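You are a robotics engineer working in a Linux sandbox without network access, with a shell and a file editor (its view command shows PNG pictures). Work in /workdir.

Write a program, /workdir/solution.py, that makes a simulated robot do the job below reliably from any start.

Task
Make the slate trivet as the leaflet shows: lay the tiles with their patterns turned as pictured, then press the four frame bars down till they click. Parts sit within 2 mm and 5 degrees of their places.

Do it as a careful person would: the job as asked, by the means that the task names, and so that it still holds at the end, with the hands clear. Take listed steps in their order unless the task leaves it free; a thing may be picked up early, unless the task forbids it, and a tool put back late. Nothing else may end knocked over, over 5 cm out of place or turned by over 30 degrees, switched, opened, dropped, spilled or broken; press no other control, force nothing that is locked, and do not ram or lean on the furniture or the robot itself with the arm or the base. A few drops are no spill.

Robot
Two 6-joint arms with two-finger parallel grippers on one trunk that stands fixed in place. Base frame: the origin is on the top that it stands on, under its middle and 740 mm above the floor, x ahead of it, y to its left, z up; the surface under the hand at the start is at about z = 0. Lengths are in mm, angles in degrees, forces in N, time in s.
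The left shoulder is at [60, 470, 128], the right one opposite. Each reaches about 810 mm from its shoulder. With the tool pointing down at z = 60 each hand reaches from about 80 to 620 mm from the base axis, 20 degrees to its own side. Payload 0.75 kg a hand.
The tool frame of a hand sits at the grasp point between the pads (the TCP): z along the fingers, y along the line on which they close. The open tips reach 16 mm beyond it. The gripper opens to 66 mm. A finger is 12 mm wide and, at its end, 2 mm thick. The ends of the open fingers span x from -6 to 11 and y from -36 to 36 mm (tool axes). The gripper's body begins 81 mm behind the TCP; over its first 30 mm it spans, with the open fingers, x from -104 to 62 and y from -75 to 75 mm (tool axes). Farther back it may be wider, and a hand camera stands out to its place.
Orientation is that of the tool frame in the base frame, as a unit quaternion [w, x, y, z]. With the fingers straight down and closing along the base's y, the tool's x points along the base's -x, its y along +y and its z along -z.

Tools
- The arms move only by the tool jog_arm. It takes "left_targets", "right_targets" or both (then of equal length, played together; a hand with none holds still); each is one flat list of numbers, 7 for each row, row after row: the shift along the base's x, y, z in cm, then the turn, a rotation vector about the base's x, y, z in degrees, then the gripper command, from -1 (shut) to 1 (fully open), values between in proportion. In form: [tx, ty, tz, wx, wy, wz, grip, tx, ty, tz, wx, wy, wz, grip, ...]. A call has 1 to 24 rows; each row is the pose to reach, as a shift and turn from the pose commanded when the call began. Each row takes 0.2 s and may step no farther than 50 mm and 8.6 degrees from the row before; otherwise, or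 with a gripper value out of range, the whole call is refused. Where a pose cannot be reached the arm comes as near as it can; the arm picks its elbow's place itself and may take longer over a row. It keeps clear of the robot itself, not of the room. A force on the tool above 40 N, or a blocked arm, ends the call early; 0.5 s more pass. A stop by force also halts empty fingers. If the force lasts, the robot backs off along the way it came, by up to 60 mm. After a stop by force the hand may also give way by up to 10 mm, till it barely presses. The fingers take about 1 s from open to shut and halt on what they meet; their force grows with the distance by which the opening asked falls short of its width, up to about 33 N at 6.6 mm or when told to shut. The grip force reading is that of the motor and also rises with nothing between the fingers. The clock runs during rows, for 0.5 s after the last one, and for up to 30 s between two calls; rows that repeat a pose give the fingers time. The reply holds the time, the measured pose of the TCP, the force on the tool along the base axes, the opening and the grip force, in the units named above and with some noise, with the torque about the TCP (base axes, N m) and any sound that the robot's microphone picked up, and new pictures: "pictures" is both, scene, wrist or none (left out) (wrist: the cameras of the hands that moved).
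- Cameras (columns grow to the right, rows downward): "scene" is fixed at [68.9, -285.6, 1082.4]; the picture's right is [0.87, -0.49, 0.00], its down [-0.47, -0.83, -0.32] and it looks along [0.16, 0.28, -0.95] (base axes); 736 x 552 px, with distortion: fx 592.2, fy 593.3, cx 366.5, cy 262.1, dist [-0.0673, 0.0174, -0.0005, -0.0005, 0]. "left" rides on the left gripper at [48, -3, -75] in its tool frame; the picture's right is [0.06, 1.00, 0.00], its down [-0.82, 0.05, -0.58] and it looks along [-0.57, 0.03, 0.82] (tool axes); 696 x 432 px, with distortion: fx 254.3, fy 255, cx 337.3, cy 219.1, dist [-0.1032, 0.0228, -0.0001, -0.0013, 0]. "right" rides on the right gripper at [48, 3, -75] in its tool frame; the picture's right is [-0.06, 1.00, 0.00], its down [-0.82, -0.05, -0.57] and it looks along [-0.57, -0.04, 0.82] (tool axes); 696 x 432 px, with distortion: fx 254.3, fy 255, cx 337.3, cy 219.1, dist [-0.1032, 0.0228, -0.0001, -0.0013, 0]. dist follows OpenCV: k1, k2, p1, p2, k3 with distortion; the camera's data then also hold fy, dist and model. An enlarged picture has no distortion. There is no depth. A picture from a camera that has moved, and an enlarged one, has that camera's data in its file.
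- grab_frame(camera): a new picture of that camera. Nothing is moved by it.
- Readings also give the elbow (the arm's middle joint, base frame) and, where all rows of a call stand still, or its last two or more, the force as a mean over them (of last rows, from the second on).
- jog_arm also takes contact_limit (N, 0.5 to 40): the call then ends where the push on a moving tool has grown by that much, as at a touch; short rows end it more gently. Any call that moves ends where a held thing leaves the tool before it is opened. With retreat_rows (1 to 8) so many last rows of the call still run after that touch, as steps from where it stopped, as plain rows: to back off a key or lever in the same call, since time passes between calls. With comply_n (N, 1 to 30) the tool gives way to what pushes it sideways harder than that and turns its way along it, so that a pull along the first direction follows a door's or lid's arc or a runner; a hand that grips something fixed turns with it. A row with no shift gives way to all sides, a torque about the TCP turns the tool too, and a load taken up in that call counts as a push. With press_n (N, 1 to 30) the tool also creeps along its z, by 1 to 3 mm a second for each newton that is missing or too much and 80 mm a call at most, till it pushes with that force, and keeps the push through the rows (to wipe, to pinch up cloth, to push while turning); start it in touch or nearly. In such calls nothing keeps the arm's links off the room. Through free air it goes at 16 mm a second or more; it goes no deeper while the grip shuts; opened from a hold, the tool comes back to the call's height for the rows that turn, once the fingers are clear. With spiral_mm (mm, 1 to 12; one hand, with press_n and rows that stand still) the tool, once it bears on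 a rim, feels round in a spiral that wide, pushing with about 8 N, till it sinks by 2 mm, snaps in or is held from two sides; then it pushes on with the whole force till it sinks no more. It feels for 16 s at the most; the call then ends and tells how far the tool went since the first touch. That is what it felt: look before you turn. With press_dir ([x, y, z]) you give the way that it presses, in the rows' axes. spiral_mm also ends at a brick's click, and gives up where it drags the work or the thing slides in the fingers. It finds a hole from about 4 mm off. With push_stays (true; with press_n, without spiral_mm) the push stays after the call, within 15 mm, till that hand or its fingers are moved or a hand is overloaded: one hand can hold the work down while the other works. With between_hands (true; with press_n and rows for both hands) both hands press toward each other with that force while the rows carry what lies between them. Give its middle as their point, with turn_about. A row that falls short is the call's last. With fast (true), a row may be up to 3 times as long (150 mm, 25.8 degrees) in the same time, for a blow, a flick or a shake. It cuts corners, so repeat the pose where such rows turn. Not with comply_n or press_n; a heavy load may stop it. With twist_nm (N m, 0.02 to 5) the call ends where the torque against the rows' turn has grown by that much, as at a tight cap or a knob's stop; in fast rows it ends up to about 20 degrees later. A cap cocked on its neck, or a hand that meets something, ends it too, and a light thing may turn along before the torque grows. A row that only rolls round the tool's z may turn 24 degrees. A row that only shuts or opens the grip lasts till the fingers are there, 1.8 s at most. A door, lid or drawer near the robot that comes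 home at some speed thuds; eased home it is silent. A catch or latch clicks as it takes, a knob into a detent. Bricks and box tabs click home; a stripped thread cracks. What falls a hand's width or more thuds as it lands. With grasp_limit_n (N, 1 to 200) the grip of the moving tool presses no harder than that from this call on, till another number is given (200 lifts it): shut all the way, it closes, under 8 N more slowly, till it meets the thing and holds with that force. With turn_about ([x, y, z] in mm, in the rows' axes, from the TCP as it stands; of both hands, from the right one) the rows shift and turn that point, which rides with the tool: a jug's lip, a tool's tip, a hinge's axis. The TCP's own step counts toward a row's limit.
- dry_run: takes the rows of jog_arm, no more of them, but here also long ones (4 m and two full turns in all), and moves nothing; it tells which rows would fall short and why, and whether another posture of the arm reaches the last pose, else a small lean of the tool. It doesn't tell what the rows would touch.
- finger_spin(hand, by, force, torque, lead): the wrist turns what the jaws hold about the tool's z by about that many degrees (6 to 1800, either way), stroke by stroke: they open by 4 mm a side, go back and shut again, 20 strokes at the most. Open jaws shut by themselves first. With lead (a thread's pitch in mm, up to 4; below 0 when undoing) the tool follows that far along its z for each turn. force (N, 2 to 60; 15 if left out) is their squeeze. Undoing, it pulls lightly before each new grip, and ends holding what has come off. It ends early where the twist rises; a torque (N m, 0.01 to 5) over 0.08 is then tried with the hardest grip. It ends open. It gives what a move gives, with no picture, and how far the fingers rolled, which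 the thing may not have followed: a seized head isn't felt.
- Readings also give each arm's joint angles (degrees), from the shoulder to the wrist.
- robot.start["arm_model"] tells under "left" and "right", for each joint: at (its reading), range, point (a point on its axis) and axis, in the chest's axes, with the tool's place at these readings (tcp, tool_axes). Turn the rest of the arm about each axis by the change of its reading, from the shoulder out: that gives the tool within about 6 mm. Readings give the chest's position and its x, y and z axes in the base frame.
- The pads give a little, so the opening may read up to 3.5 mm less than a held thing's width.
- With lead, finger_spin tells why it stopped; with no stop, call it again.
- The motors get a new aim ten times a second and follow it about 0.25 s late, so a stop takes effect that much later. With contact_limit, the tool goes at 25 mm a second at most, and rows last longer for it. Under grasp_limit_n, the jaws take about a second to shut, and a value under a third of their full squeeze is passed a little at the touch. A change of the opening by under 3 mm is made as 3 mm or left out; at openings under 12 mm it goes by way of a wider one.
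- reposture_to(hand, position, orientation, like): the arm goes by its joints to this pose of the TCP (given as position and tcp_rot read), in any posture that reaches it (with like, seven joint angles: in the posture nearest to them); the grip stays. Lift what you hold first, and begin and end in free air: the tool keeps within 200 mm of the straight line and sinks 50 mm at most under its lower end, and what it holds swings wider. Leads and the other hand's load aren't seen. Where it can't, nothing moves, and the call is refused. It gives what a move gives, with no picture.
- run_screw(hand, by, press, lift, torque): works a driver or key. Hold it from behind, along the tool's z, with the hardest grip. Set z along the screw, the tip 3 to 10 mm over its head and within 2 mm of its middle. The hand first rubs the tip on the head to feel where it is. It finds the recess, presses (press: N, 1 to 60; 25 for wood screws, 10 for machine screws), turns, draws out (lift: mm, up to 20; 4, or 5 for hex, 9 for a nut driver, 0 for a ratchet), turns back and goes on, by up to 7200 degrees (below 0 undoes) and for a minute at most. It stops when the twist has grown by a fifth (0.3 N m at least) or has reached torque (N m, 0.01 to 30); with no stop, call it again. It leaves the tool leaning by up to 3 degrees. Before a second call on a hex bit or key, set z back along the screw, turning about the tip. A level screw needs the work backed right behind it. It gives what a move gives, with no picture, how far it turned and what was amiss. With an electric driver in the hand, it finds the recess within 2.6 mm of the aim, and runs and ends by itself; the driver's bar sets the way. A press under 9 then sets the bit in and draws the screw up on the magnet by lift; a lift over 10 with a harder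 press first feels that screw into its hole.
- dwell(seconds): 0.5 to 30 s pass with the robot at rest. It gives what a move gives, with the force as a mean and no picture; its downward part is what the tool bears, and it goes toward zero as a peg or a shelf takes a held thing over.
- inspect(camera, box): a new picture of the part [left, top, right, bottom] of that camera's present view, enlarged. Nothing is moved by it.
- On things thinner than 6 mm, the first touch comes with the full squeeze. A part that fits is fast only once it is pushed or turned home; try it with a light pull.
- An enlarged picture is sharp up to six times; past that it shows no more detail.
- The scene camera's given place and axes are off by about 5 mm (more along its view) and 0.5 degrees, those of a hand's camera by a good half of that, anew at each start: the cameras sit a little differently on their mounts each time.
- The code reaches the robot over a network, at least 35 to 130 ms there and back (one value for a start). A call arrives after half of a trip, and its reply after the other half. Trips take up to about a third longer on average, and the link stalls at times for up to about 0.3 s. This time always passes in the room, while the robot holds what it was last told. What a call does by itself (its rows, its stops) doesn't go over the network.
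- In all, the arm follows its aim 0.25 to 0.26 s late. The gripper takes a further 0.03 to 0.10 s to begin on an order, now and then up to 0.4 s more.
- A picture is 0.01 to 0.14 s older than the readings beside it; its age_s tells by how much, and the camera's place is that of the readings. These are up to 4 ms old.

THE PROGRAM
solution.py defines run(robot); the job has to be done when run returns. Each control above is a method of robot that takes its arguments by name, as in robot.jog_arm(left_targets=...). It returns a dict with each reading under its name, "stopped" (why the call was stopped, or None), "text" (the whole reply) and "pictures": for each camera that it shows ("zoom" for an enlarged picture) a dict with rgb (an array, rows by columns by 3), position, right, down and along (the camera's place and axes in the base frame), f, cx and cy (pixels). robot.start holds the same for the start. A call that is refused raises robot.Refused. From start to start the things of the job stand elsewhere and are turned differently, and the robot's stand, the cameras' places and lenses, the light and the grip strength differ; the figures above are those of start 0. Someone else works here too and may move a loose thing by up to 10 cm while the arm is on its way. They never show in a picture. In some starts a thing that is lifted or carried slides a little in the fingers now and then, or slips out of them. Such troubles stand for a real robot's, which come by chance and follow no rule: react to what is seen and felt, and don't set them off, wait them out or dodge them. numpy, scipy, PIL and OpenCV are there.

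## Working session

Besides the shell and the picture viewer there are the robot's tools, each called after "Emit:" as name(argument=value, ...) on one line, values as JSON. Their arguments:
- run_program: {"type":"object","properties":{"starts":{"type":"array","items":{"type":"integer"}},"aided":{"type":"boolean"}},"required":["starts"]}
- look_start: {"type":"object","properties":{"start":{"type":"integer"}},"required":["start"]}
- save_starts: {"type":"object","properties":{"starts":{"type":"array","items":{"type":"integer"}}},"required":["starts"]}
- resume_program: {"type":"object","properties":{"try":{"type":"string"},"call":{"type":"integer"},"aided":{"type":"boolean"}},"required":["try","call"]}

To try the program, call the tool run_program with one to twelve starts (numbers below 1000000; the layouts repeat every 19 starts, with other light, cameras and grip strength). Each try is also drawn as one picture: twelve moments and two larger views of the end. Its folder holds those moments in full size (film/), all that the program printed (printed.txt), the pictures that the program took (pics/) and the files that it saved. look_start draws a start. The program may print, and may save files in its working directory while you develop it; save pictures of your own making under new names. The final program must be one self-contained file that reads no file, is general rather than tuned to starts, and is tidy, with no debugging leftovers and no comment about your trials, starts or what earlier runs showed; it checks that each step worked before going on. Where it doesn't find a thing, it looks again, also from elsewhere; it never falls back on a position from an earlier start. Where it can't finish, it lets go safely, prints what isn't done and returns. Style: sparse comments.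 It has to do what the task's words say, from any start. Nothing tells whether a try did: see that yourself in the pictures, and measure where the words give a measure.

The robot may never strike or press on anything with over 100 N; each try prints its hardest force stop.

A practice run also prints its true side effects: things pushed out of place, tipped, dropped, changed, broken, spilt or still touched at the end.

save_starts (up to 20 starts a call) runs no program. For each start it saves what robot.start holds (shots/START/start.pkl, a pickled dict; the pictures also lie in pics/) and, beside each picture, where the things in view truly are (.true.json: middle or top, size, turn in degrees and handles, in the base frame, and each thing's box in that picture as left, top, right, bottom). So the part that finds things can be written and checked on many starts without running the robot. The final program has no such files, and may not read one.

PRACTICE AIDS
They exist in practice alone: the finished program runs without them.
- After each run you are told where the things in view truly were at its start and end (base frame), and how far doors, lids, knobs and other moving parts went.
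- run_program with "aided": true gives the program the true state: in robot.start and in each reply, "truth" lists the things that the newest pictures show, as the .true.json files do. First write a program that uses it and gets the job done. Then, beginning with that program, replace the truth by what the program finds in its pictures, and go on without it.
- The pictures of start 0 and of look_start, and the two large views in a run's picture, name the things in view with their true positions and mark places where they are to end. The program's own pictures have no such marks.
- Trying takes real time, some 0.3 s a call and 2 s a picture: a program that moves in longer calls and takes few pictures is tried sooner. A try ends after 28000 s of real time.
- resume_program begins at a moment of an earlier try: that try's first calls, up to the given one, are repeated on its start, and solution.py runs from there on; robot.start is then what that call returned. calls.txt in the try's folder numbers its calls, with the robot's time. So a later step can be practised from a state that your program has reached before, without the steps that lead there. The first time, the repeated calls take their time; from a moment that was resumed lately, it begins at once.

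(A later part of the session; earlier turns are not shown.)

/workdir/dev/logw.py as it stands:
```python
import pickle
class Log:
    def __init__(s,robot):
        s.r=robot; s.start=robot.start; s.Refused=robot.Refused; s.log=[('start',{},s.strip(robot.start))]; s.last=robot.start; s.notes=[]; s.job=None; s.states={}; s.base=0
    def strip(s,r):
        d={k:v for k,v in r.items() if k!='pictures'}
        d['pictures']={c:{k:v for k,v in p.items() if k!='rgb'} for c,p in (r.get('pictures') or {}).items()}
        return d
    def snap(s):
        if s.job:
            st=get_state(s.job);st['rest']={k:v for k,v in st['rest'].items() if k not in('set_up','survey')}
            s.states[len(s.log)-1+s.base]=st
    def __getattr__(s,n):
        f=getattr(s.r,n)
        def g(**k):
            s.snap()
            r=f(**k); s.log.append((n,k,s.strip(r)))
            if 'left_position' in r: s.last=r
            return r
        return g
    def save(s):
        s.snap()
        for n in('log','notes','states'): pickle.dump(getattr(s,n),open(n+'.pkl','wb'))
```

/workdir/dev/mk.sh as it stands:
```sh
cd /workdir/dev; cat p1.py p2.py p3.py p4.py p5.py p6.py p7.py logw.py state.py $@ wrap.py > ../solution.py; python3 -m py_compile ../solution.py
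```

Emit:
run_program(starts=[91,95,96,97,98,99,100,101,102,103,104,105])

```text
start 91: the program ran to its end; ended at 1548 s after 792 calls; force stops 0; side effects: none; picture: runs/031_start91/film.png
truly, at the start (base frame, mm): corner tile middle [323.0, 180.0, 17.0], turned 2.0 degrees; rust tile middle [222.0, 283.0, 17.0], turned 23.0 degrees; rust tile middle [312.0, -178.0, 17.0], turned 112.0 degrees; corner tile middle [408.0, -191.0, 17.0], turned 153.0 degrees; gray tile middle [407.0, 283.0, 17.0], turned 69.0 degrees; half sun tile middle [403.0, -262.0, 17.0], turned -178.0 degrees; half sun tile middle [193.0, -58.0, 17.0], turned -75.0 degrees; gray tile middle [243.0, -180.0, 17.0], turned -93.0 degrees; corner tile middle [248.0, -248.0, 17.0], turned -176.0 degrees; rust tile middle [179.0, 41.0, 17.0], turned -175.0 degrees; rust tile middle [325.0, -413.0, 5.0], turned 20.0 degrees; corner tile middle [323.0, 262.0, 17.0], turned -86.0 degrees; long frame bar middle [146.0, 218.0, 18.0], turned 79.0 degrees; long frame bar middle [168.0, -231.0, 18.0], turned 81.0 degrees; short frame bar middle [325.0, 335.0, 18.0], turned -90.0 degrees; short frame bar middle [439.0, -360.0, 18.0], turned -130.0 degrees
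truly, at the end (base frame, mm): corner tile middle [281.0, 78.0, 27.0], turned -90.0 degrees; rust tile middle [383.0, 27.0, 27.0], turned 0.0 degrees; rust tile middle [384.0, -25.0, 27.0], turned 180.0 degrees; corner tile middle [281.0, -75.0, 27.0], turned 0.0 degrees; gray tile middle [332.0, 79.0, 27.0], turned 90.0 degrees; half sun tile middle [333.0, -24.0, 27.0], turned 90.0 degrees; half sun tile middle [332.0, 27.0, 27.0], turned -90.0 degrees; gray tile middle [332.0, -75.0, 27.0], turned -90.0 degrees; corner tile middle [383.0, -76.0, 27.0], turned 90.0 degrees; rust tile middle [281.0, 27.0, 27.0], turned 180.0 degrees; rust tile middle [281.0, -25.0, 27.0], turned 0.0 degrees; corner tile middle [384.0, 78.0, 27.0], turned 180.0 degrees; long frame bar middle [245.0, 1.0, 28.0], turned 90.0 degrees; long frame bar middle [419.0, 1.0, 28.0], turned 90.0 degrees; short frame bar middle [332.0, 114.0, 28.0], turned -90.0 degrees; short frame bar middle [332.0, -112.0, 28.0], turned -90.0 degrees
Setback: the fingers did not get down beside the part.
Setback: the right arm was stopped: stopped in row 10 (right hand): the held thing left the tool; the commanded pose is now the measured one.

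start 95: the program ran to its end; ended at 1717 s after 848 calls; force stops 0; side effects: none; picture: runs/031_start95/film.png
truly, at the start (base frame, mm): corner tile middle [373.0, 180.0, 17.0], turned 2.0 degrees; rust tile middle [283.0, 257.0, 17.0], turned -176.0 degrees; rust tile middle [293.0, -262.0, 17.0], turned -88.0 degrees; corner tile middle [396.0, -187.0, 17.0], turned 114.0 degrees; gray tile middle [474.0, 236.0, 17.0], turned 91.0 degrees; half sun tile middle [442.0, -292.0, 17.0], turned -60.0 degrees; half sun tile middle [209.0, 52.0, 17.0], turned -37.0 degrees; gray tile middle [356.0, -272.0, 17.0], turned -90.0 degrees; corner tile middle [467.0, -371.0, 15.0], turned 74.0 degrees; rust tile middle [464.0, 169.0, 17.0], turned 79.0 degrees; rust tile middle [516.0, -288.0, 11.0], turned -1.0 degrees; corner tile middle [373.0, 262.0, 17.0], turned -86.0 degrees; long frame bar middle [212.0, 289.0, 18.0], turned -94.0 degrees; long frame bar middle [223.0, -140.0, 18.0], turned -90.0 degrees; short frame bar middle [487.0, 363.0, 18.0], turned -116.0 degrees; short frame bar middle [333.0, -419.0, 13.0], turned 32.0 degrees
truly, at the end (base frame, mm): corner tile middle [329.0, 78.0, 27.0], turned -90.0 degrees; rust tile middle [329.0, 27.0, 27.0], turned 180.0 degrees; rust tile middle [330.0, -24.0, 27.0], turned -90.0 degrees; corner tile middle [432.0, -77.0, 27.0], turned 90.0 degrees; gray tile middle [381.0, 78.0, 27.0], turned 90.0 degrees; half sun tile middle [381.0, -25.0, 27.0], turned 89.0 degrees; half sun tile middle [381.0, 26.0, 27.0], turned -90.0 degrees; gray tile middle [380.0, -76.0, 27.0], turned -90.0 degrees; corner tile middle [330.0, -76.0, 27.0], turned 0.0 degrees; rust tile middle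 [432.0, 26.0, 27.0], turned 90.0 degrees; rust tile middle [433.0, -25.0, 27.0], turned 0.0 degrees; corner tile middle [432.0, 78.0, 27.0], turned -179.0 degrees; long frame bar middle [468.0, 1.0, 28.0], turned 90.0 degrees; long frame bar middle [294.0, 1.0, 28.0], turned -90.0 degrees; short frame bar middle [381.0, 114.0, 28.0], turned -90.0 degrees; short frame bar middle [381.0, -112.0, 28.0], turned 90.0 degrees
Setback: a laid tile is not to be seen.
Setback: a laid tile is not to be seen.
Setback: a laid tile is not to be seen.

start 96: the program ran to its end; ended at 1786 s after 924 calls; force stops 0; side effects: none; picture: runs/031_start96/film.png
truly, at the start (base frame, mm): corner tile middle [273.0, 180.0, 17.0], turned 2.0 degrees; rust tile middle [184.0, 319.0, 17.0], turned -153.0 degrees; rust tile middle [193.0, -262.0, 17.0], turned -88.0 degrees; corner tile middle [229.0, -400.0, 5.0], turned -95.0 degrees; gray tile middle [353.0, 262.0, 17.0], turned -87.0 degrees; half sun tile middle [393.0, -302.0, 17.0], turned 109.0 degrees; half sun tile middle [181.0, 191.0, 17.0], turned 88.0 degrees; gray tile middle [193.0, -180.0, 17.0], turned -93.0 degrees; corner tile middle [283.0, -252.0, 17.0], turned 105.0 degrees; rust tile middle [380.0, 190.0, 17.0], turned 23.0 degrees; rust tile middle [312.0, -398.0, 5.0], turned 28.0 degrees; corner tile middle [273.0, 262.0, 17.0], turned -86.0 degrees; long frame bar middle [118.0, 197.0, 18.0], turned 95.0 degrees; long frame bar middle [123.0, -140.0, 18.0], turned -90.0 degrees; short frame bar middle [353.0, 387.0, 13.0], turned 106.0 degrees; short frame bar middle [310.0, -201.0, 18.0], turned -90.0 degrees
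truly, at the end (base frame, mm): corner tile middle [231.0, 76.0, 27.0], turned -90.0 degrees; rust tile middle [230.0, 25.0, 27.0], turned 180.0 degrees; rust tile middle [231.0, -27.0, 27.0], turned -90.0 degrees; corner tile middle [230.0, -77.0, 27.0], turned 0.0 degrees; gray tile middle [282.0, 76.0, 27.0], turned -90.0 degrees; half sun tile middle [282.0, 25.0, 27.0], turned -90.0 degrees; half sun tile middle [282.0, -27.0, 27.0], turned 90.0 degrees; gray tile middle [283.0, -78.0, 27.0], turned -90.0 degrees; corner tile middle [334.0, -77.0, 27.0], turned 90.0 degrees; rust tile middle [334.0, 25.0, 27.0], turned 0.0 degrees; rust tile middle [334.0, -27.0, 27.0], turned 0.0 degrees; corner tile middle [333.0, 76.0, 27.0], turned -180.0 degrees; long frame bar middle [369.0, -1.0, 28.0], turned 90.0 degrees; long frame bar middle [195.0, -1.0, 28.0], turned -90.0 degrees; short frame bar middle [282.0, 112.0, 28.0], turned 90.0 degrees; short frame bar middle [282.0, -114.0, 28.0], turned -90.0 degrees
Setback: a laid tile is not to be seen.
Setback: a laid tile is not to be seen.
Setback: a laid tile is not to be seen.
Setback: a laid tile is not to be seen.
Setback: a laid tile is not to be seen.
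Setback: a laid tile is not to be seen.

start 97: the program ran to its end; ended at 1571 s after 783 calls; force stops 0; side effects: none; picture: runs/031_start97/film.png
truly, at the start (base frame, mm): corner tile middle [323.0, 230.0, 17.0], turned 2.0 degrees; rust tile middle [243.0, 312.0, 17.0], turned -93.0 degrees; rust tile middle [411.0, -284.0, 17.0], turned -86.0 degrees; corner tile middle [323.0, -130.0, 17.0], turned -92.0 degrees; gray tile middle [428.0, 317.0, 17.0], turned -111.0 degrees; half sun tile middle [403.0, -212.0, 17.0], turned -178.0 degrees; half sun tile middle [243.0, 230.0, 17.0], turned -89.0 degrees; gray tile middle [243.0, -130.0, 17.0], turned -93.0 degrees; corner tile middle [323.0, -212.0, 17.0], turned 88.0 degrees; rust tile middle [392.0, 232.0, 17.0], turned 112.0 degrees; rust tile middle [403.0, -130.0, 17.0], turned -91.0 degrees; corner tile middle [323.0, 312.0, 17.0], turned -86.0 degrees; long frame bar middle [118.0, 220.0, 6.0], turned 90.0 degrees; long frame bar middle [166.0, -120.0, 18.0], turned 93.0 degrees; short frame bar middle [392.0, 402.0, 18.0], turned -84.0 degrees; short frame bar middle [239.0, -313.0, 18.0], turned -110.0 degrees
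truly, at the end (base frame, mm): corner tile middle [282.0, 126.0, 27.0], turned -90.0 degrees; rust tile middle [282.0, 75.0, 27.0], turned -90.0 degrees; rust tile middle [384.0, 24.0, 27.0], turned -90.0 degrees; corner tile middle [282.0, -28.0, 27.0], turned 0.0 degrees; gray tile middle [333.0, 127.0, 27.0], turned -90.0 degrees; half sun tile middle [332.0, 24.0, 27.0], turned 90.0 degrees; half sun tile middle [333.0, 75.0, 27.0], turned -90.0 degrees; gray tile middle [333.0, -27.0, 27.0], turned -90.0 degrees; corner tile middle [385.0, -27.0, 27.0], turned 90.0 degrees; rust tile middle [384.0, 75.0, 27.0], turned 90.0 degrees; rust tile middle [282.0, 24.0, 27.0], turned -90.0 degrees; corner tile middle [383.0, 127.0, 27.0], turned -180.0 degrees; long frame bar middle [420.0, 50.0, 28.0], turned 90.0 degrees; long frame bar middle [246.0, 49.0, 28.0], turned 90.0 degrees; short frame bar middle [332.0, 162.0, 28.0], turned -90.0 degrees; short frame bar middle [333.0, -64.0, 28.0], turned -90.0 degrees
Setback: the right arm was stopped: stopped in row 3 (right hand): the held thing left the tool; the commanded pose is now the measured one.
Setback: the left arm was stopped: stopped in row 7 (left hand): the held thing left the tool; the commanded pose is now the measured one.
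Setback: the right arm was stopped: stopped in row 5 (right hand): the held thing left the tool; the commanded pose is now the measured one.

start 98: the program ran to its end; ended at 1948 s after 961 calls; force stops 0; side effects: none; picture: runs/031_start98/film.png
truly, at the start (base frame, mm): corner tile middle [323.0, 130.0, 17.0], turned 2.0 degrees; rust tile middle [243.0, 212.0, 17.0], turned -93.0 degrees; rust tile middle [458.0, -315.0, 13.0], turned -161.0 degrees; corner tile middle [339.0, -232.0, 17.0], turned 2.0 degrees; gray tile middle [403.0, 212.0, 17.0], turned -87.0 degrees; half sun tile middle [242.0, -217.0, 17.0], turned 36.0 degrees; half sun tile middle [243.0, 130.0, 17.0], turned -89.0 degrees; gray tile middle [270.0, -465.0, 5.0], turned -99.0 degrees; corner tile middle [448.0, -392.0, 16.0], turned 4.0 degrees; rust tile middle [431.0, 145.0, 17.0], turned 77.0 degrees; rust tile middle [428.0, -241.0, 17.0], turned 12.0 degrees; corner tile middle [323.0, 212.0, 17.0], turned -86.0 degrees; long frame bar middle [173.0, 90.0, 18.0], turned -90.0 degrees; long frame bar middle [151.0, -200.0, 18.0], turned -91.0 degrees; short frame bar middle [392.0, 289.0, 18.0], turned 75.0 degrees; short frame bar middle [262.0, -385.0, 18.0], turned 88.0 degrees
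truly, at the end (base frame, mm): corner tile middle [279.0, 25.0, 27.0], turned -90.0 degrees; rust tile middle [280.0, -26.0, 27.0], turned -90.0 degrees; rust tile middle [461.0, -316.0, 13.0], turned -163.0 degrees; corner tile middle [280.0, -128.0, 27.0], turned 0.0 degrees; gray tile middle [330.0, 26.0, 27.0], turned -90.0 degrees; half sun tile middle [331.0, -77.0, 27.0], turned 90.0 degrees; half sun tile middle [330.0, -25.0, 27.0], turned -90.0 degrees; gray tile middle [330.0, -128.0, 27.0], turned -90.0 degrees; corner tile middle [382.0, -128.0, 27.0], turned 90.0 degrees; rust tile middle [382.0, -26.0, 27.0], turned 0.0 degrees; rust tile middle [382.0, -77.0, 27.0], turned 0.0 degrees; corner tile middle [382.0, 26.0, 27.0], turned 180.0 degrees; long frame bar middle [243.0, -51.0, 28.0], turned -90.0 degrees; long frame bar middle [418.0, -51.0, 28.0], turned -90.0 degrees; short frame bar middle [331.0, 62.0, 28.0], turned 90.0 degrees; short frame bar middle [331.0, -164.0, 28.0], turned 90.0 degrees
Setback: there is no place to look from.
Setback: there is no place to look from.
Setback: there is no clear way.
Setback: there is no clear way.
Setback: there is no clear way.
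Not done: the rust tile at [-52. -26.] is not known to be home.

start 99: the program ran to its end; ended at 1538 s after 791 calls; force stops 0; side effects: none; picture: runs/031_start99/film.png
truly, at the start (base frame, mm): corner tile middle [323.0, 180.0, 17.0], turned 2.0 degrees; rust tile middle [179.0, 5.0, 17.0], turned 18.0 degrees; rust tile middle [318.0, -404.0, 5.0], turned 93.0 degrees; corner tile middle [271.0, -329.0, 17.0], turned 174.0 degrees; gray tile middle [416.0, 252.0, 17.0], turned -6.0 degrees; half sun tile middle [423.0, -283.0, 17.0], turned 39.0 degrees; half sun tile middle [243.0, 180.0, 17.0], turned -89.0 degrees; gray tile middle [347.0, -171.0, 17.0], turned -4.0 degrees; corner tile middle [259.0, -253.0, 17.0], turned 116.0 degrees; rust tile middle [403.0, 180.0, 17.0], turned -88.0 degrees; rust tile middle [420.0, -183.0, 17.0], turned -110.0 degrees; corner tile middle [239.0, 295.0, 17.0], turned -24.0 degrees; long frame bar middle [161.0, 233.0, 18.0], turned -86.0 degrees; long frame bar middle [137.0, -151.0, 17.0], turned 65.0 degrees; short frame bar middle [372.0, 337.0, 18.0], turned -108.0 degrees; short frame bar middle [420.0, -341.0, 18.0], turned -90.0 degrees
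truly, at the end (base frame, mm): corner tile middle [280.0, 76.0, 27.0], turned -90.0 degrees; rust tile middle [280.0, 25.0, 27.0], turned 0.0 degrees; rust tile middle [280.0, -27.0, 27.0], turned 90.0 degrees; corner tile middle [280.0, -77.0, 27.0], turned 0.0 degrees; gray tile middle [331.0, 76.0, 27.0], turned 0.0 degrees; half sun tile middle [332.0, -26.0, 27.0], turned 90.0 degrees; half sun tile middle [332.0, 25.0, 27.0], turned -90.0 degrees; gray tile middle [332.0, -77.0, 27.0], turned 0.0 degrees; corner tile middle [383.0, -78.0, 27.0], turned 90.0 degrees; rust tile middle [382.0, 26.0, 27.0], turned -90.0 degrees; rust tile middle [383.0, -26.0, 27.0], turned -90.0 degrees; corner tile middle [382.0, 77.0, 27.0], turned -179.0 degrees; long frame bar middle [419.0, 0.0, 28.0], turned 90.0 degrees; long frame bar middle [244.0, -1.0, 28.0], turned 90.0 degrees; short frame bar middle [331.0, 112.0, 28.0], turned -90.0 degrees; short frame bar middle [332.0, -114.0, 28.0], turned -90.0 degrees
Setback: a laid tile is not to be seen.
Setback: the left arm was stopped: stopped in row 13 (left hand): the held thing left the tool; the commanded pose is now the measured one.

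start 100: the program ran to its end; ended at 1496 s after 746 calls; force stops 0; side effects: none; picture: runs/031_start100/film.png
truly, at the start (base frame, mm): corner tile middle [323.0, 130.0, 17.0], turned 2.0 degrees; rust tile middle [243.0, 212.0, 17.0], turned -93.0 degrees; rust tile middle [339.0, -440.0, 12.0], turned -29.0 degrees; corner tile middle [323.0, -230.0, 17.0], turned -92.0 degrees; gray tile middle [403.0, 212.0, 17.0], turned -87.0 degrees; half sun tile middle [471.0, -309.0, 11.0], turned 169.0 degrees; half sun tile middle [243.0, 130.0, 17.0], turned -89.0 degrees; gray tile middle [243.0, -230.0, 17.0], turned -93.0 degrees; corner tile middle [387.0, -318.0, 17.0], turned 107.0 degrees; rust tile middle [405.0, 111.0, 17.0], turned 97.0 degrees; rust tile middle [402.0, -250.0, 17.0], turned 180.0 degrees; corner tile middle [323.0, 212.0, 17.0], turned -86.0 degrees; long frame bar middle [173.0, 90.0, 18.0], turned -90.0 degrees; long frame bar middle [173.0, -190.0, 18.0], turned -90.0 degrees; short frame bar middle [226.0, 296.0, 18.0], turned 62.0 degrees; short frame bar middle [325.0, -385.0, 18.0], turned -90.0 degrees
truly, at the end (base frame, mm): corner tile middle [280.0, 26.0, 27.0], turned -90.0 degrees; rust tile middle [280.0, -25.0, 27.0], turned -90.0 degrees; rust tile middle [279.0, -77.0, 27.0], turned 0.0 degrees; corner tile middle [279.0, -128.0, 27.0], turned 0.0 degrees; gray tile middle [330.0, 26.0, 27.0], turned -90.0 degrees; half sun tile middle [330.0, -77.0, 27.0], turned 90.0 degrees; half sun tile middle [330.0, -25.0, 27.0], turned -90.0 degrees; gray tile middle [330.0, -128.0, 27.0], turned -90.0 degrees; corner tile middle [381.0, -128.0, 27.0], turned 90.0 degrees; rust tile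 middle [382.0, -26.0, 27.0], turned 90.0 degrees; rust tile middle [381.0, -77.0, 27.0], turned -180.0 degrees; corner tile middle [382.0, 26.0, 27.0], turned 180.0 degrees; long frame bar middle [243.0, -51.0, 28.0], turned -90.0 degrees; long frame bar middle [418.0, -51.0, 28.0], turned -90.0 degrees; short frame bar middle [330.0, 62.0, 28.0], turned 90.0 degrees; short frame bar middle [330.0, -164.0, 28.0], turned -90.0 degrees
Setback: the left arm was stopped: stopped in row 6 (left hand): the held thing left the tool; the commanded pose is now the measured one.

start 101: the program ran to its end; ended at 3036 s after 1343 calls; force stops 0; side effects: none; picture: runs/031_start101/film.png
truly, at the start (base frame, mm): corner tile middle [373.0, 230.0, 17.0], turned 2.0 degrees; rust tile middle [172.0, 305.0, 11.0], turned -95.0 degrees; rust tile middle [293.0, -212.0, 17.0], turned -88.0 degrees; corner tile middle [488.0, -195.0, 17.0], turned 79.0 degrees; gray tile middle [453.0, 312.0, 17.0], turned -87.0 degrees; half sun tile middle [492.0, -307.0, 17.0], turned -9.0 degrees; half sun tile middle [198.0, 89.0, 17.0], turned 142.0 degrees; gray tile middle [293.0, -130.0, 17.0], turned -93.0 degrees; corner tile middle [366.0, -163.0, 17.0], turned 11.0 degrees; rust tile middle [482.0, 246.0, 17.0], turned 91.0 degrees; rust tile middle [453.0, -130.0, 17.0], turned -91.0 degrees; corner tile middle [352.0, 306.0, 17.0], turned -117.0 degrees; long frame bar middle [242.0, 344.0, 18.0], turned 89.0 degrees; long frame bar middle [181.0, -141.0, 8.0], turned -90.0 degrees; short frame bar middle [365.0, 425.0, 16.0], turned -39.0 degrees; short frame bar middle [389.0, -383.0, 8.0], turned 133.0 degrees
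truly, at the end (base frame, mm): corner tile middle [330.0, 127.0, 27.0], turned -90.0 degrees; rust tile middle [432.0, 76.0, 27.0], turned 0.0 degrees; rust tile middle [330.0, 75.0, 27.0], turned -180.0 degrees; corner tile middle [433.0, -27.0, 27.0], turned 90.0 degrees; gray tile middle [453.0, 312.0, 17.0], turned -87.0 degrees; half sun tile middle [385.0, 23.0, 37.0], turned 91.0 degrees; half sun tile middle [382.0, 24.0, 27.0], turned 90.0 degrees; gray tile middle [382.0, -27.0, 27.0], turned -90.0 degrees; corner tile middle [330.0, -27.0, 27.0], turned 0.0 degrees; rust tile middle [433.0, 25.0, 27.0], turned 90.0 degrees; rust tile middle [330.0, 24.0, 27.0], turned -90.0 degrees; corner tile middle [432.0, 128.0, 27.0], turned -180.0 degrees; long frame bar middle [294.0, 50.0, 28.0], turned 90.0 degrees; long frame bar middle [468.0, 51.0, 28.0], turned -90.0 degrees; short frame bar middle [363.0, 428.0, 16.0], turned -42.0 degrees; short frame bar middle [382.0, -62.0, 28.0], turned 90.0 degrees
Setback: a laid tile is not to be seen.
Setback: there is no place to look from.
Setback: there is no place to look from.
Setback: there is no place to look from.
Setback: there is no place to look from.
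Setback: there is no place to look from.
Setback: there is no place to look from.
Setback: there is no place to look from.
Setback: the left arm was stopped: stopped in row 6 (left hand): the held thing left the tool; the commanded pose is now the measured one.
Setback: there is no place to look from.
Setback: there is no place to look from.
Setback: there is no place to look from.
Setback: there is no place to look from.
Setback: a laid tile is not to be seen.
Setback: a laid tile is not to be seen.
Setback: there is no place to look from.
Setback: the right arm was stopped: stopped in row 20 (right hand): the held thing left the tool; the commanded pose is now the measured one.
Setback: no short piece can be reached.
Setback: no short piece can be reached.
Setback: there is no clear way.
Setback: no short piece can be reached.
Not done: the sun tile at [  0. -26.] is not known to be home.
Not done: the sun tile at [ 0. 26.] is not known to be home.
Not done: the gray tile at [  0. -78.] is not known to be home.
Not done: the gray tile at [ 0. 78.] is not known to be home.
Not done: the short bar at [   0.  -114.4] is not known to be home.
Not done: the short bar at [  0.  114.4] is not known to be home.

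start 102: the program ran to its end; ended at 1604 s after 819 calls; force stops 0; side effects: none; picture: runs/031_start102/film.png
truly, at the start (base frame, mm): corner tile middle [373.0, 280.0, 17.0], turned 2.0 degrees; rust tile middle [172.0, 293.0, 11.0], turned 174.0 degrees; rust tile middle [293.0, -162.0, 17.0], turned -88.0 degrees; corner tile middle [346.0, -303.0, 5.0], turned 10.0 degrees; gray tile middle [453.0, 362.0, 17.0], turned -87.0 degrees; half sun tile middle [507.0, -161.0, 13.0], turned -7.0 degrees; half sun tile middle [295.0, 360.0, 17.0], turned 8.0 degrees; gray tile middle [325.0, -83.0, 17.0], turned -3.0 degrees; corner tile middle [373.0, -162.0, 17.0], turned 88.0 degrees; rust tile middle [453.0, 280.0, 17.0], turned -88.0 degrees; rust tile middle [436.0, -115.0, 17.0], turned -174.0 degrees; corner tile middle [373.0, 362.0, 17.0], turned -86.0 degrees; long frame bar middle [223.0, 240.0, 18.0], turned -90.0 degrees; long frame bar middle [237.0, -103.0, 18.0], turned -94.0 degrees; short frame bar middle [394.0, 469.0, 17.0], turned 133.0 degrees; short frame bar middle [375.0, -235.0, 18.0], turned -90.0 degrees
truly, at the end (base frame, mm): corner tile middle [329.0, 177.0, 27.0], turned -90.0 degrees; rust tile middle [330.0, 125.0, 27.0], turned -180.0 degrees; rust tile middle [329.0, 75.0, 27.0], turned -90.0 degrees; corner tile middle [432.0, 24.0, 27.0], turned 90.0 degrees; gray tile middle [380.0, 177.0, 27.0], turned -90.0 degrees; half sun tile middle [381.0, 75.0, 27.0], turned 90.0 degrees; half sun tile middle [381.0, 126.0, 27.0], turned -90.0 degrees; gray tile middle [381.0, 24.0, 27.0], turned 0.0 degrees; corner tile middle [330.0, 23.0, 27.0], turned 0.0 degrees; rust tile middle [432.0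, 126.0, 27.0], turned 0.0 degrees; rust tile middle [433.0, 74.0, 27.0], turned -180.0 degrees; corner tile middle [432.0, 178.0, 27.0], turned -179.0 degrees; long frame bar middle [468.0, 101.0, 28.0], turned -90.0 degrees; long frame bar middle [294.0, 100.0, 28.0], turned -90.0 degrees; short frame bar middle [381.0, 213.0, 28.0], turned 90.0 degrees; short frame bar middle [381.0, -13.0, 28.0], turned -90.0 degrees

start 103: the program ran to its end; ended at 1634 s after 842 calls; force stops 0; side effects: none; picture: runs/031_start103/film.png
truly, at the start (base frame, mm): corner tile middle [373.0, 180.0, 17.0], turned 2.0 degrees; rust tile middle [299.0, 242.0, 17.0], turned 26.0 degrees; rust tile middle [344.0, -394.0, 5.0], turned 12.0 degrees; corner tile middle [373.0, -180.0, 17.0], turned -92.0 degrees; gray tile middle [453.0, 262.0, 17.0], turned -87.0 degrees; half sun tile middle [461.0, -289.0, 17.0], turned 96.0 degrees; half sun tile middle [243.0, 121.0, 17.0], turned 14.0 degrees; gray tile middle [293.0, -208.0, 17.0], turned -24.0 degrees; corner tile middle [373.0, -262.0, 17.0], turned 88.0 degrees; rust tile middle [477.0, 173.0, 17.0], turned -89.0 degrees; rust tile middle [482.0, -208.0, 17.0], turned -75.0 degrees; corner tile middle [373.0, 262.0, 17.0], turned -86.0 degrees; long frame bar middle [206.0, 289.0, 18.0], turned -101.0 degrees; long frame bar middle [178.0, -217.0, 6.0], turned -86.0 degrees; short frame bar middle [397.0, 354.0, 18.0], turned -81.0 degrees; short frame bar middle [451.0, -394.0, 14.0], turned 46.0 degrees
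truly, at the end (base frame, mm): corner tile middle [330.0, 76.0, 27.0], turned -90.0 degrees; rust tile middle [330.0, 26.0, 27.0], turned 0.0 degrees; rust tile middle [330.0, -26.0, 27.0], turned 0.0 degrees; corner tile middle [330.0, -77.0, 27.0], turned 0.0 degrees; gray tile middle [380.0, 77.0, 27.0], turned -90.0 degrees; half sun tile middle [381.0, -26.0, 27.0], turned 90.0 degrees; half sun tile middle [381.0, 25.0, 27.0], turned -90.0 degrees; gray tile middle [381.0, -77.0, 27.0], turned 0.0 degrees; corner tile middle [433.0, -77.0, 27.0], turned 91.0 degrees; rust tile middle [432.0, 26.0, 27.0], turned -90.0 degrees; rust tile middle [433.0, -25.0, 27.0], turned 0.0 degrees; corner tile middle [432.0, 77.0, 27.0], turned -179.0 degrees; long frame bar middle [294.0, -1.0, 28.0], turned -90.0 degrees; long frame bar middle [468.0, 0.0, 28.0], turned -90.0 degrees; short frame bar middle [380.0, 113.0, 28.0], turned -90.0 degrees; short frame bar middle [382.0, -113.0, 28.0], turned 90.0 degrees
Setback: there is no clear way.

start 104: the program ran to its end; ended at 1733 s after 862 calls; force stops 0; side effects: none; picture: runs/031_start104/film.png
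truly, at the start (base frame, mm): corner tile middle [373.0, 230.0, 17.0], turned 2.0 degrees; rust tile middle [349.0, 301.0, 17.0], turned -138.0 degrees; rust tile middle [347.0, -209.0, 17.0], turned 130.0 degrees; corner tile middle [308.0, -116.0, 17.0], turned -25.0 degrees; gray tile middle [478.0, 301.0, 17.0], turned -160.0 degrees; half sun tile middle [505.0, -258.0, 14.0], turned -114.0 degrees; half sun tile middle [293.0, 230.0, 17.0], turned -89.0 degrees; gray tile middle [474.0, -335.0, 12.0], turned -174.0 degrees; corner tile middle [364.0, -379.0, 5.0], turned -66.0 degrees; rust tile middle [453.0, 230.0, 17.0], turned -88.0 degrees; rust tile middle [482.0, -135.0, 17.0], turned -53.0 degrees; corner tile middle [216.0, 350.0, 17.0], turned 94.0 degrees; long frame bar middle [223.0, 190.0, 18.0], turned -90.0 degrees; long frame bar middle [198.0, -175.0, 18.0], turned 109.0 degrees; short frame bar middle [441.0, 432.0, 15.0], turned 120.0 degrees; short frame bar middle [375.0, -285.0, 18.0], turned -90.0 degrees
truly, at the end (base frame, mm): corner tile middle [329.0, 126.0, 27.0], turned -90.0 degrees; rust tile middle [330.0, 75.0, 27.0], turned -180.0 degrees; rust tile middle [329.0, 24.0, 27.0], turned 90.0 degrees; corner tile middle [330.0, -28.0, 27.0], turned 1.0 degrees; gray tile middle [380.0, 127.0, 27.0], turned -90.0 degrees; half sun tile middle [381.0, 24.0, 27.0], turned 89.0 degrees; half sun tile middle [381.0, 75.0, 27.0], turned -90.0 degrees; gray tile middle [381.0, -28.0, 27.0], turned -180.0 degrees; corner tile middle [433.0, -27.0, 27.0], turned 90.0 degrees; rust tile middle [433.0, 76.0, 27.0], turned -90.0 degrees; rust tile middle [432.0, 25.0, 27.0], turned 0.0 degrees; corner tile middle [432.0, 127.0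, 27.0], turned -180.0 degrees; long frame bar middle [468.0, 50.0, 28.0], turned -90.0 degrees; long frame bar middle [294.0, 49.0, 28.0], turned 90.0 degrees; short frame bar middle [380.0, 163.0, 28.0], turned 90.0 degrees; short frame bar middle [382.0, -63.0, 28.0], turned -90.0 degrees
Setback: there is no clear way.
Setback: there is no clear way.

start 105: the program ran to its end; ended at 1542 s after 772 calls; force stops 0; side effects: none; picture: runs/031_start105/film.png
truly, at the start (base frame, mm): corner tile middle [358.0, 163.0, 17.0], turned 84.0 degrees; rust tile middle [293.0, 262.0, 17.0], turned -93.0 degrees; rust tile middle [293.0, -403.0, 5.0], turned -53.0 degrees; corner tile middle [366.0, -193.0, 17.0], turned 88.0 degrees; gray tile middle [219.0, 319.0, 17.0], turned -4.0 degrees; half sun tile middle [508.0, -349.0, 13.0], turned -102.0 degrees; half sun tile middle [293.0, 180.0, 17.0], turned -89.0 degrees; gray tile middle [293.0, -180.0, 17.0], turned -93.0 degrees; corner tile middle [414.0, -259.0, 17.0], turned -179.0 degrees; rust tile middle [453.0, 180.0, 17.0], turned -88.0 degrees; rust tile middle [320.0, -267.0, 17.0], turned 89.0 degrees; corner tile middle [368.0, 291.0, 17.0], turned 44.0 degrees; long frame bar middle [223.0, 140.0, 18.0], turned -90.0 degrees; long frame bar middle [203.0, -114.0, 18.0], turned 69.0 degrees; short frame bar middle [475.0, 377.0, 16.0], turned 155.0 degrees; short frame bar middle [375.0, -335.0, 18.0], turned -90.0 degrees
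truly, at the end (base frame, mm): corner tile middle [331.0, 77.0, 27.0], turned -90.0 degrees; rust tile middle [331.0, 26.0, 27.0], turned -90.0 degrees; rust tile middle [434.0, -25.0, 27.0], turned -90.0 degrees; corner tile middle [434.0, -76.0, 27.0], turned 90.0 degrees; gray tile middle [381.0, 78.0, 27.0], turned 0.0 degrees; half sun tile middle [382.0, -25.0, 27.0], turned 89.0 degrees; half sun tile middle [382.0, 26.0, 27.0], turned -90.0 degrees; gray tile middle [382.0, -77.0, 27.0], turned -90.0 degrees; corner tile middle [331.0, -76.0, 27.0], turned 0.0 degrees; rust tile middle [433.0, 26.0, 27.0], turned -90.0 degrees; rust tile middle [331.0, -26.0, 27.0], turned 90.0 degrees; corner tile middle [433.0, 78.0, 27.0], turned -180.0 degrees; long frame bar middle [294.0, 0.0, 28.0], turned -90.0 degrees; long frame bar middle [469.0, 1.0, 28.0], turned 90.0 degrees; short frame bar middle [381.0, 114.0, 28.0], turned 90.0 degrees; short frame bar middle [382.0, -112.0, 28.0], turned -90.0 degrees
Setback: the left arm was stopped: stopped in row 6 (left hand): the held thing left the tool; the commanded pose is now the measured one.
```

```bash
cd /workdir/dev; sh mk.sh; sed -n 70,149p p6.py; sed -n 285,313p p7.py
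```

```text
            + [Place("rust", a * PITCH, b * PITCH / 2, 0, 4) for a, b in SIGNS]
            + [Place("gray", 0, s * 1.5 * PITCH, 0, 4) for s in (-1, 1)]
            + [Place("corner", a * PITCH, b * 1.5 * PITCH, np.degrees(np.arctan2(-b, -a)) - 45, 1)
               for a, b in SIGNS]
            + [Place("short", 0, s * PEGS["short"][1], 0, 2) for s in (-1, 1)]
            + [Place("long", s * PEGS["long"][0], 0, 90, 2) for s in (-1, 1)])


def grasps(part):
    """(cost, hand pose in the part's frame) for each way to hold it."""
    height, upright = part.size[1 if part.roll() % 180 else 2], pose(X * -part.roll())
    if part.kind in HOLES:
        hole, end = HOLES[part.kind], part.size[0] / 2
        offsets = [(0, 3 - hole), (0, 3 + hole), (1, 0), (1, hole / 2), (1, -hole / 2), (6, end - 11), (6, 11 - end)]
        yaws, steepest, depth = (0, 180), 30, 3.0 if abs(part.roll()) == 180 else 6.0
    else:
        offsets = [(0, 0), (0.6, -6), (0.6, 6)]
        yaws, steepest, depth = (0, 90, 180, 270), 50, 5.0
    return [(cost + (pitch / 13) ** 2 + 0.2 * (pitch < 0),
             upright @ pose(Z * yaw) @ pose(Y * pitch, (offset, 0, height / 2 - depth + abs(pitch) / 20)))
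            for yaw in yaws for cost, offset in offsets for pitch in range(-steepest, steepest + 1, 10)]


def setting_down(part, spot, grasp, rolling):
    """The pose in which to let the part go at a spot: tipped, if it is to roll on or the hand would lean too far."""
    if part.roll():
        past_balance = 60 if abs(part.roll()) == 180 else 47
        T = spot @ pose(X * (part.roll() - rolling * past_balance * np.sign(part.roll())))
    else:
        T = spot @ pose(unit(np.cross(grasp[:3, 2], Z)) * max(0, lean(grasp) - 30))
    return shifted(z=MAT_TOP - apply(T, CORNERS * part.size)[:, 2].min()) @ T


def strain(arm, T):
    """What it costs to work at T with this arm: little in a bent posture, infinite out of reach."""
    key = tuple(np.round(T[:3] * (300, 300, 300, 1)).ravel())
    if key not in arm.strains:
        q, above = arm.solve(T), arm.solve(shifted(z=32) @ T)
        forearm = np.linspace(arm.pivots[1], apply(inv(arm.placed()) @ T, 100 * Z), 20)
        arm.strains[key] = np.inf if q is None or above is None or length(forearm[:, :2]).min() < 95 else (
            (max(0, 56 - above[2]) / 12) ** 2 + (max(0, abs(q[5]) - 150) / 10) ** 2)
    return arm.strains[key]


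def carrying_height(part, grasp):
    """High enough for the far end of a part that sags in the fingers."""
    return 36 + 0.15 * (part.size[0] / 2 + abs(grasp[0, 3])) * (part.kind in HOLES)


def route(arm, start, T, points, parts, height):
    """Joints from start up to a height, across and down to T, clear of everything; or None."""
    def raised(P, q=None):
        for z in np.linspace(height, 22 + (height - 36) / 2, 4):
            joints = arm.solve(shifted(z=max(0, z - P[2, 3])) @ P, q)
            if joints is not None:
                return joints
        return None

    end, first, last = arm.solve(T), raised(arm.hand(start), start), raised(T)
    if end is None or last is None:
        return None
    first = start if first is None else first

    def room(q):
        return clearance(apply(arm.hand(q), points), arm.placed(), parts)

    least = min(2, room(first) - 1)
    ends, detours = (arm.hand(first), arm.hand(last)), [[]]
    for x, y, z in ((-50, 170, height), (-100, 60, height), (-110, 280, height), (-70, 220, 130)):
        detours.append([arm.solve(shifted(*((x, arm.sign * y, z) - P[:3, 3])) @ P) for P in ends])
    for ahead in (-90, -50):  # out from the trunk first
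        detours.append([arm.solve(shifted(x=max(0, ahead - P[0, 3])) @ P) for P in ends])
    for detour in detours:
        if any(q is None for q in detour):
            continue
        stops = [first, *detour, last]
        across = [q for a, b in zip(stops, stops[1:]) for q in arm.line(a, b)]
        if all(room(q) > least for q in across):
            return arm.line(start, first, 12) + across + arm.line(last, end, 15)
    return None
        return chosen

    def room_to_set(self, plan):
        """Whether the hand has room to put the part down on the mat and let it go."""
        rolled = bool(plan.part.roll())
        points = apply(plan.target @ plan.grasp, hand_points(plan.part.width(inv(plan.grasp)) + (3 if rolled else 9)))
        return clearance(points + 2 * rolled * Z, plan.arm.placed(), self.others(plan.part)) > 2

    def detours(self, part, rolling):
        """Plans that put the part down on the mat, from where it can be brought straight to a place."""
        holds, found, now, tried = self.holds(part)[:20], [], part.T, 0
        spots = [spot for spot in self.free_spots(part) if rolling or length(gap(spot, now)[1]) > 60]
        for spot in spots if holds else ():
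            plans = [hold._replace(target=setting_down(part, spot @ pose(Z * turn), hold.grasp, rolling))
                     for hold in holds for turn in QUARTERS[::1 + (part.kind in HOLES)]]
            plans = list(filter(self.room_to_set, plans))
            part.T = spot
            onward = self.options(part) if plans else []
            part.T, tried = now, tried + bool(plans)
            for plan in plans if onward else ():
                cost = 6 + onward[0].cost + plan.cost + abs(wrap(heading(plan.target) - heading(now))) / 200
                cost += strain(plan.arm, plan.target @ plan.grasp)
                found += [plan._replace(cost=cost)] * int(cost < np.inf)
            if len(found) > 60 or tried == 12:
                break
        return cheapest(found)

    def passable(self, plan, start=None):
        points = self.outline(plan.arm, plan.part, inv(plan.grasp))
```

Emit:
run_program(starts=[98,101,96])

```text
start 98: the program ran to its end; ended at 1824 s after 932 calls; force stops 0; side effects: none; picture: runs/032_start98/film.png
truly, at the start (base frame, mm): corner tile middle [323.0, 130.0, 17.0], turned 2.0 degrees; rust tile middle [243.0, 212.0, 17.0], turned -93.0 degrees; rust tile middle [458.0, -315.0, 13.0], turned -161.0 degrees; corner tile middle [339.0, -232.0, 17.0], turned 2.0 degrees; gray tile middle [403.0, 212.0, 17.0], turned -87.0 degrees; half sun tile middle [242.0, -217.0, 17.0], turned 36.0 degrees; half sun tile middle [243.0, 130.0, 17.0], turned -89.0 degrees; gray tile middle [270.0, -465.0, 5.0], turned -99.0 degrees; corner tile middle [448.0, -392.0, 16.0], turned 4.0 degrees; rust tile middle [431.0, 145.0, 17.0], turned 77.0 degrees; rust tile middle [428.0, -241.0, 17.0], turned 12.0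 degrees; corner tile middle [323.0, 212.0, 17.0], turned -86.0 degrees; long frame bar middle [173.0, 90.0, 18.0], turned -90.0 degrees; long frame bar middle [151.0, -200.0, 18.0], turned -91.0 degrees; short frame bar middle [392.0, 289.0, 18.0], turned 75.0 degrees; short frame bar middle [262.0, -385.0, 18.0], turned 88.0 degrees
truly, at the end (base frame, mm): corner tile middle [282.0, 26.0, 27.0], turned -90.0 degrees; rust tile middle [281.0, -26.0, 27.0], turned -90.0 degrees; rust tile middle [280.0, -76.0, 27.0], turned 180.0 degrees; corner tile middle [281.0, -128.0, 27.0], turned 0.0 degrees; gray tile middle [332.0, 27.0, 27.0], turned -90.0 degrees; half sun tile middle [333.0, -76.0, 27.0], turned 90.0 degrees; half sun tile middle [332.0, -25.0, 27.0], turned -90.0 degrees; gray tile middle [332.0, -128.0, 27.0], turned -90.0 degrees; corner tile middle [383.0, -128.0, 27.0], turned 90.0 degrees; rust tile middle [384.0, -25.0, 27.0], turned 0.0 degrees; rust tile middle [383.0, -76.0, 27.0], turned 0.0 degrees; corner tile middle [384.0, 26.0, 27.0], turned 180.0 degrees; long frame bar middle [245.0, -51.0, 28.0], turned -90.0 degrees; long frame bar middle [420.0, -51.0, 28.0], turned -90.0 degrees; short frame bar middle [333.0, 62.0, 28.0], turned 90.0 degrees; short frame bar middle [332.0, -164.0, 28.0], turned 90.0 degrees
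Setback: there is no place to look from.
Setback: there is no place to look from.

start 101: the program ran to its end; ended at 3317 s after 1433 calls; force stops 0; side effects: none; picture: runs/032_start101/film.png
truly, at the start (base frame, mm): corner tile middle [373.0, 230.0, 17.0], turned 2.0 degrees; rust tile middle [172.0, 305.0, 11.0], turned -95.0 degrees; rust tile middle [293.0, -212.0, 17.0], turned -88.0 degrees; corner tile middle [488.0, -195.0, 17.0], turned 79.0 degrees; gray tile middle [453.0, 312.0, 17.0], turned -87.0 degrees; half sun tile middle [492.0, -307.0, 17.0], turned -9.0 degrees; half sun tile middle [198.0, 89.0, 17.0], turned 142.0 degrees; gray tile middle [293.0, -130.0, 17.0], turned -93.0 degrees; corner tile middle [366.0, -163.0, 17.0], turned 11.0 degrees; rust tile middle [482.0, 246.0, 17.0], turned 91.0 degrees; rust tile middle [453.0, -130.0, 17.0], turned -91.0 degrees; corner tile middle [352.0, 306.0, 17.0], turned -117.0 degrees; long frame bar middle [242.0, 344.0, 18.0], turned 89.0 degrees; long frame bar middle [181.0, -141.0, 8.0], turned -90.0 degrees; short frame bar middle [365.0, 425.0, 16.0], turned -39.0 degrees; short frame bar middle [389.0, -383.0, 8.0], turned 133.0 degrees
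truly, at the end (base frame, mm): corner tile middle [329.0, 126.0, 27.0], turned -90.0 degrees; rust tile middle [330.0, 75.0, 27.0], turned -90.0 degrees; rust tile middle [433.0, 25.0, 27.0], turned -180.0 degrees; corner tile middle [433.0, -27.0, 27.0], turned 90.0 degrees; gray tile middle [453.0, 312.0, 17.0], turned -87.0 degrees; half sun tile middle [381.0, 25.0, 27.0], turned 90.0 degrees; half sun tile middle [199.0, 91.0, 17.0], turned 142.0 degrees; gray tile middle [382.0, -27.0, 27.0], turned -90.0 degrees; corner tile middle [330.0, -27.0, 27.0], turned 0.0 degrees; rust tile middle [432.0, 76.0, 27.0], turned 90.0 degrees; rust tile middle [329.0, 23.0, 27.0], turned -90.0 degrees; corner tile middle [431.0, 127.0, 27.0], turned -180.0 degrees; long frame bar middle [468.0, 50.0, 28.0], turned 90.0 degrees; long frame bar middle [294.0, 49.0, 28.0], turned -90.0 degrees; short frame bar middle [363.0, 428.0, 16.0], turned -42.0 degrees; short frame bar middle [382.0, -63.0, 28.0], turned -90.0 degrees
Setback: no sun piece can be reached.
Setback: no sun piece can be reached.
Setback: no sun piece can be reached.
Setback: no sun piece can be reached.
Setback: the right arm was stopped: stopped in row 6 (right hand): the held thing left the tool; the commanded pose is now the measured one.
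Setback: there is no place to look from.
Setback: there is no place to look from.
Setback: there is no place to look from.
Setback: no corner piece can be reached.
Setback: no corner piece can be reached.
Setback: no corner piece can be reached.
Setback: no corner piece can be reached.
Setback: no corner piece can be reached.
Setback: no sun piece can be reached.
Setback: the left arm was stopped: stopped in row 6 (left hand): the held thing left the tool; the commanded pose is now the measured one.
Setback: there is no place to look from.
Setback: there is no place to look from.
Setback: a laid tile is not to be seen.
Setback: a laid tile is not to be seen.
Setback: there is no place to look from.
Setback: no long piece can be reached.
Setback: no long piece can be reached.
Setback: there is no clear way.
Not done: the sun tile at [  0. -26.] is not known to be home.
Not done: the sun tile at [ 0. 26.] is not known to be home.
Not done: the gray tile at [  0. -78.] is not known to be home.
Not done: the gray tile at [ 0. 78.] is not known to be home.
Not done: the short bar at [  0.  114.4] is not known to be home.

start 96: the program ran to its end; ended at 1417 s after 710 calls; force stops 0; side effects: none; picture: runs/032_start96/film.png
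truly, at the start (base frame, mm): corner tile middle [273.0, 180.0, 17.0], turned 2.0 degrees; rust tile middle [184.0, 319.0, 17.0], turned -153.0 degrees; rust tile middle [193.0, -262.0, 17.0], turned -88.0 degrees; corner tile middle [229.0, -400.0, 5.0], turned -95.0 degrees; gray tile middle [353.0, 262.0, 17.0], turned -87.0 degrees; half sun tile middle [393.0, -302.0, 17.0], turned 109.0 degrees; half sun tile middle [181.0, 191.0, 17.0], turned 88.0 degrees; gray tile middle [193.0, -180.0, 17.0], turned -93.0 degrees; corner tile middle [283.0, -252.0, 17.0], turned 105.0 degrees; rust tile middle [380.0, 190.0, 17.0], turned 23.0 degrees; rust tile middle [312.0, -398.0, 5.0], turned 28.0 degrees; corner tile middle [273.0, 262.0, 17.0], turned -86.0 degrees; long frame bar middle [118.0, 197.0, 18.0], turned 95.0 degrees; long frame bar middle [123.0, -140.0, 18.0], turned -90.0 degrees; short frame bar middle [353.0, 387.0, 13.0], turned 106.0 degrees; short frame bar middle [310.0, -201.0, 18.0], turned -90.0 degrees
truly, at the end (base frame, mm): corner tile middle [231.0, 77.0, 27.0], turned -90.0 degrees; rust tile middle [230.0, 26.0, 27.0], turned -180.0 degrees; rust tile middle [231.0, -26.0, 27.0], turned -90.0 degrees; corner tile middle [231.0, -76.0, 27.0], turned 0.0 degrees; gray tile middle [282.0, 77.0, 27.0], turned -90.0 degrees; half sun tile middle [282.0, 26.0, 27.0], turned -90.0 degrees; half sun tile middle [282.0, -25.0, 27.0], turned 91.0 degrees; gray tile middle [283.0, -77.0, 27.0], turned -90.0 degrees; corner tile middle [334.0, -77.0, 27.0], turned 90.0 degrees; rust tile middle [334.0, 26.0, 27.0], turned 0.0 degrees; rust tile middle [333.0, -25.0, 27.0], turned 0.0 degrees; corner tile middle [334.0, 77.0, 27.0],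 turned -180.0 degrees; long frame bar middle [369.0, 0.0, 28.0], turned 90.0 degrees; long frame bar middle [195.0, 0.0, 28.0], turned -90.0 degrees; short frame bar middle [282.0, 113.0, 28.0], turned 90.0 degrees; short frame bar middle [282.0, -113.0, 28.0], turned -90.0 degrees
```

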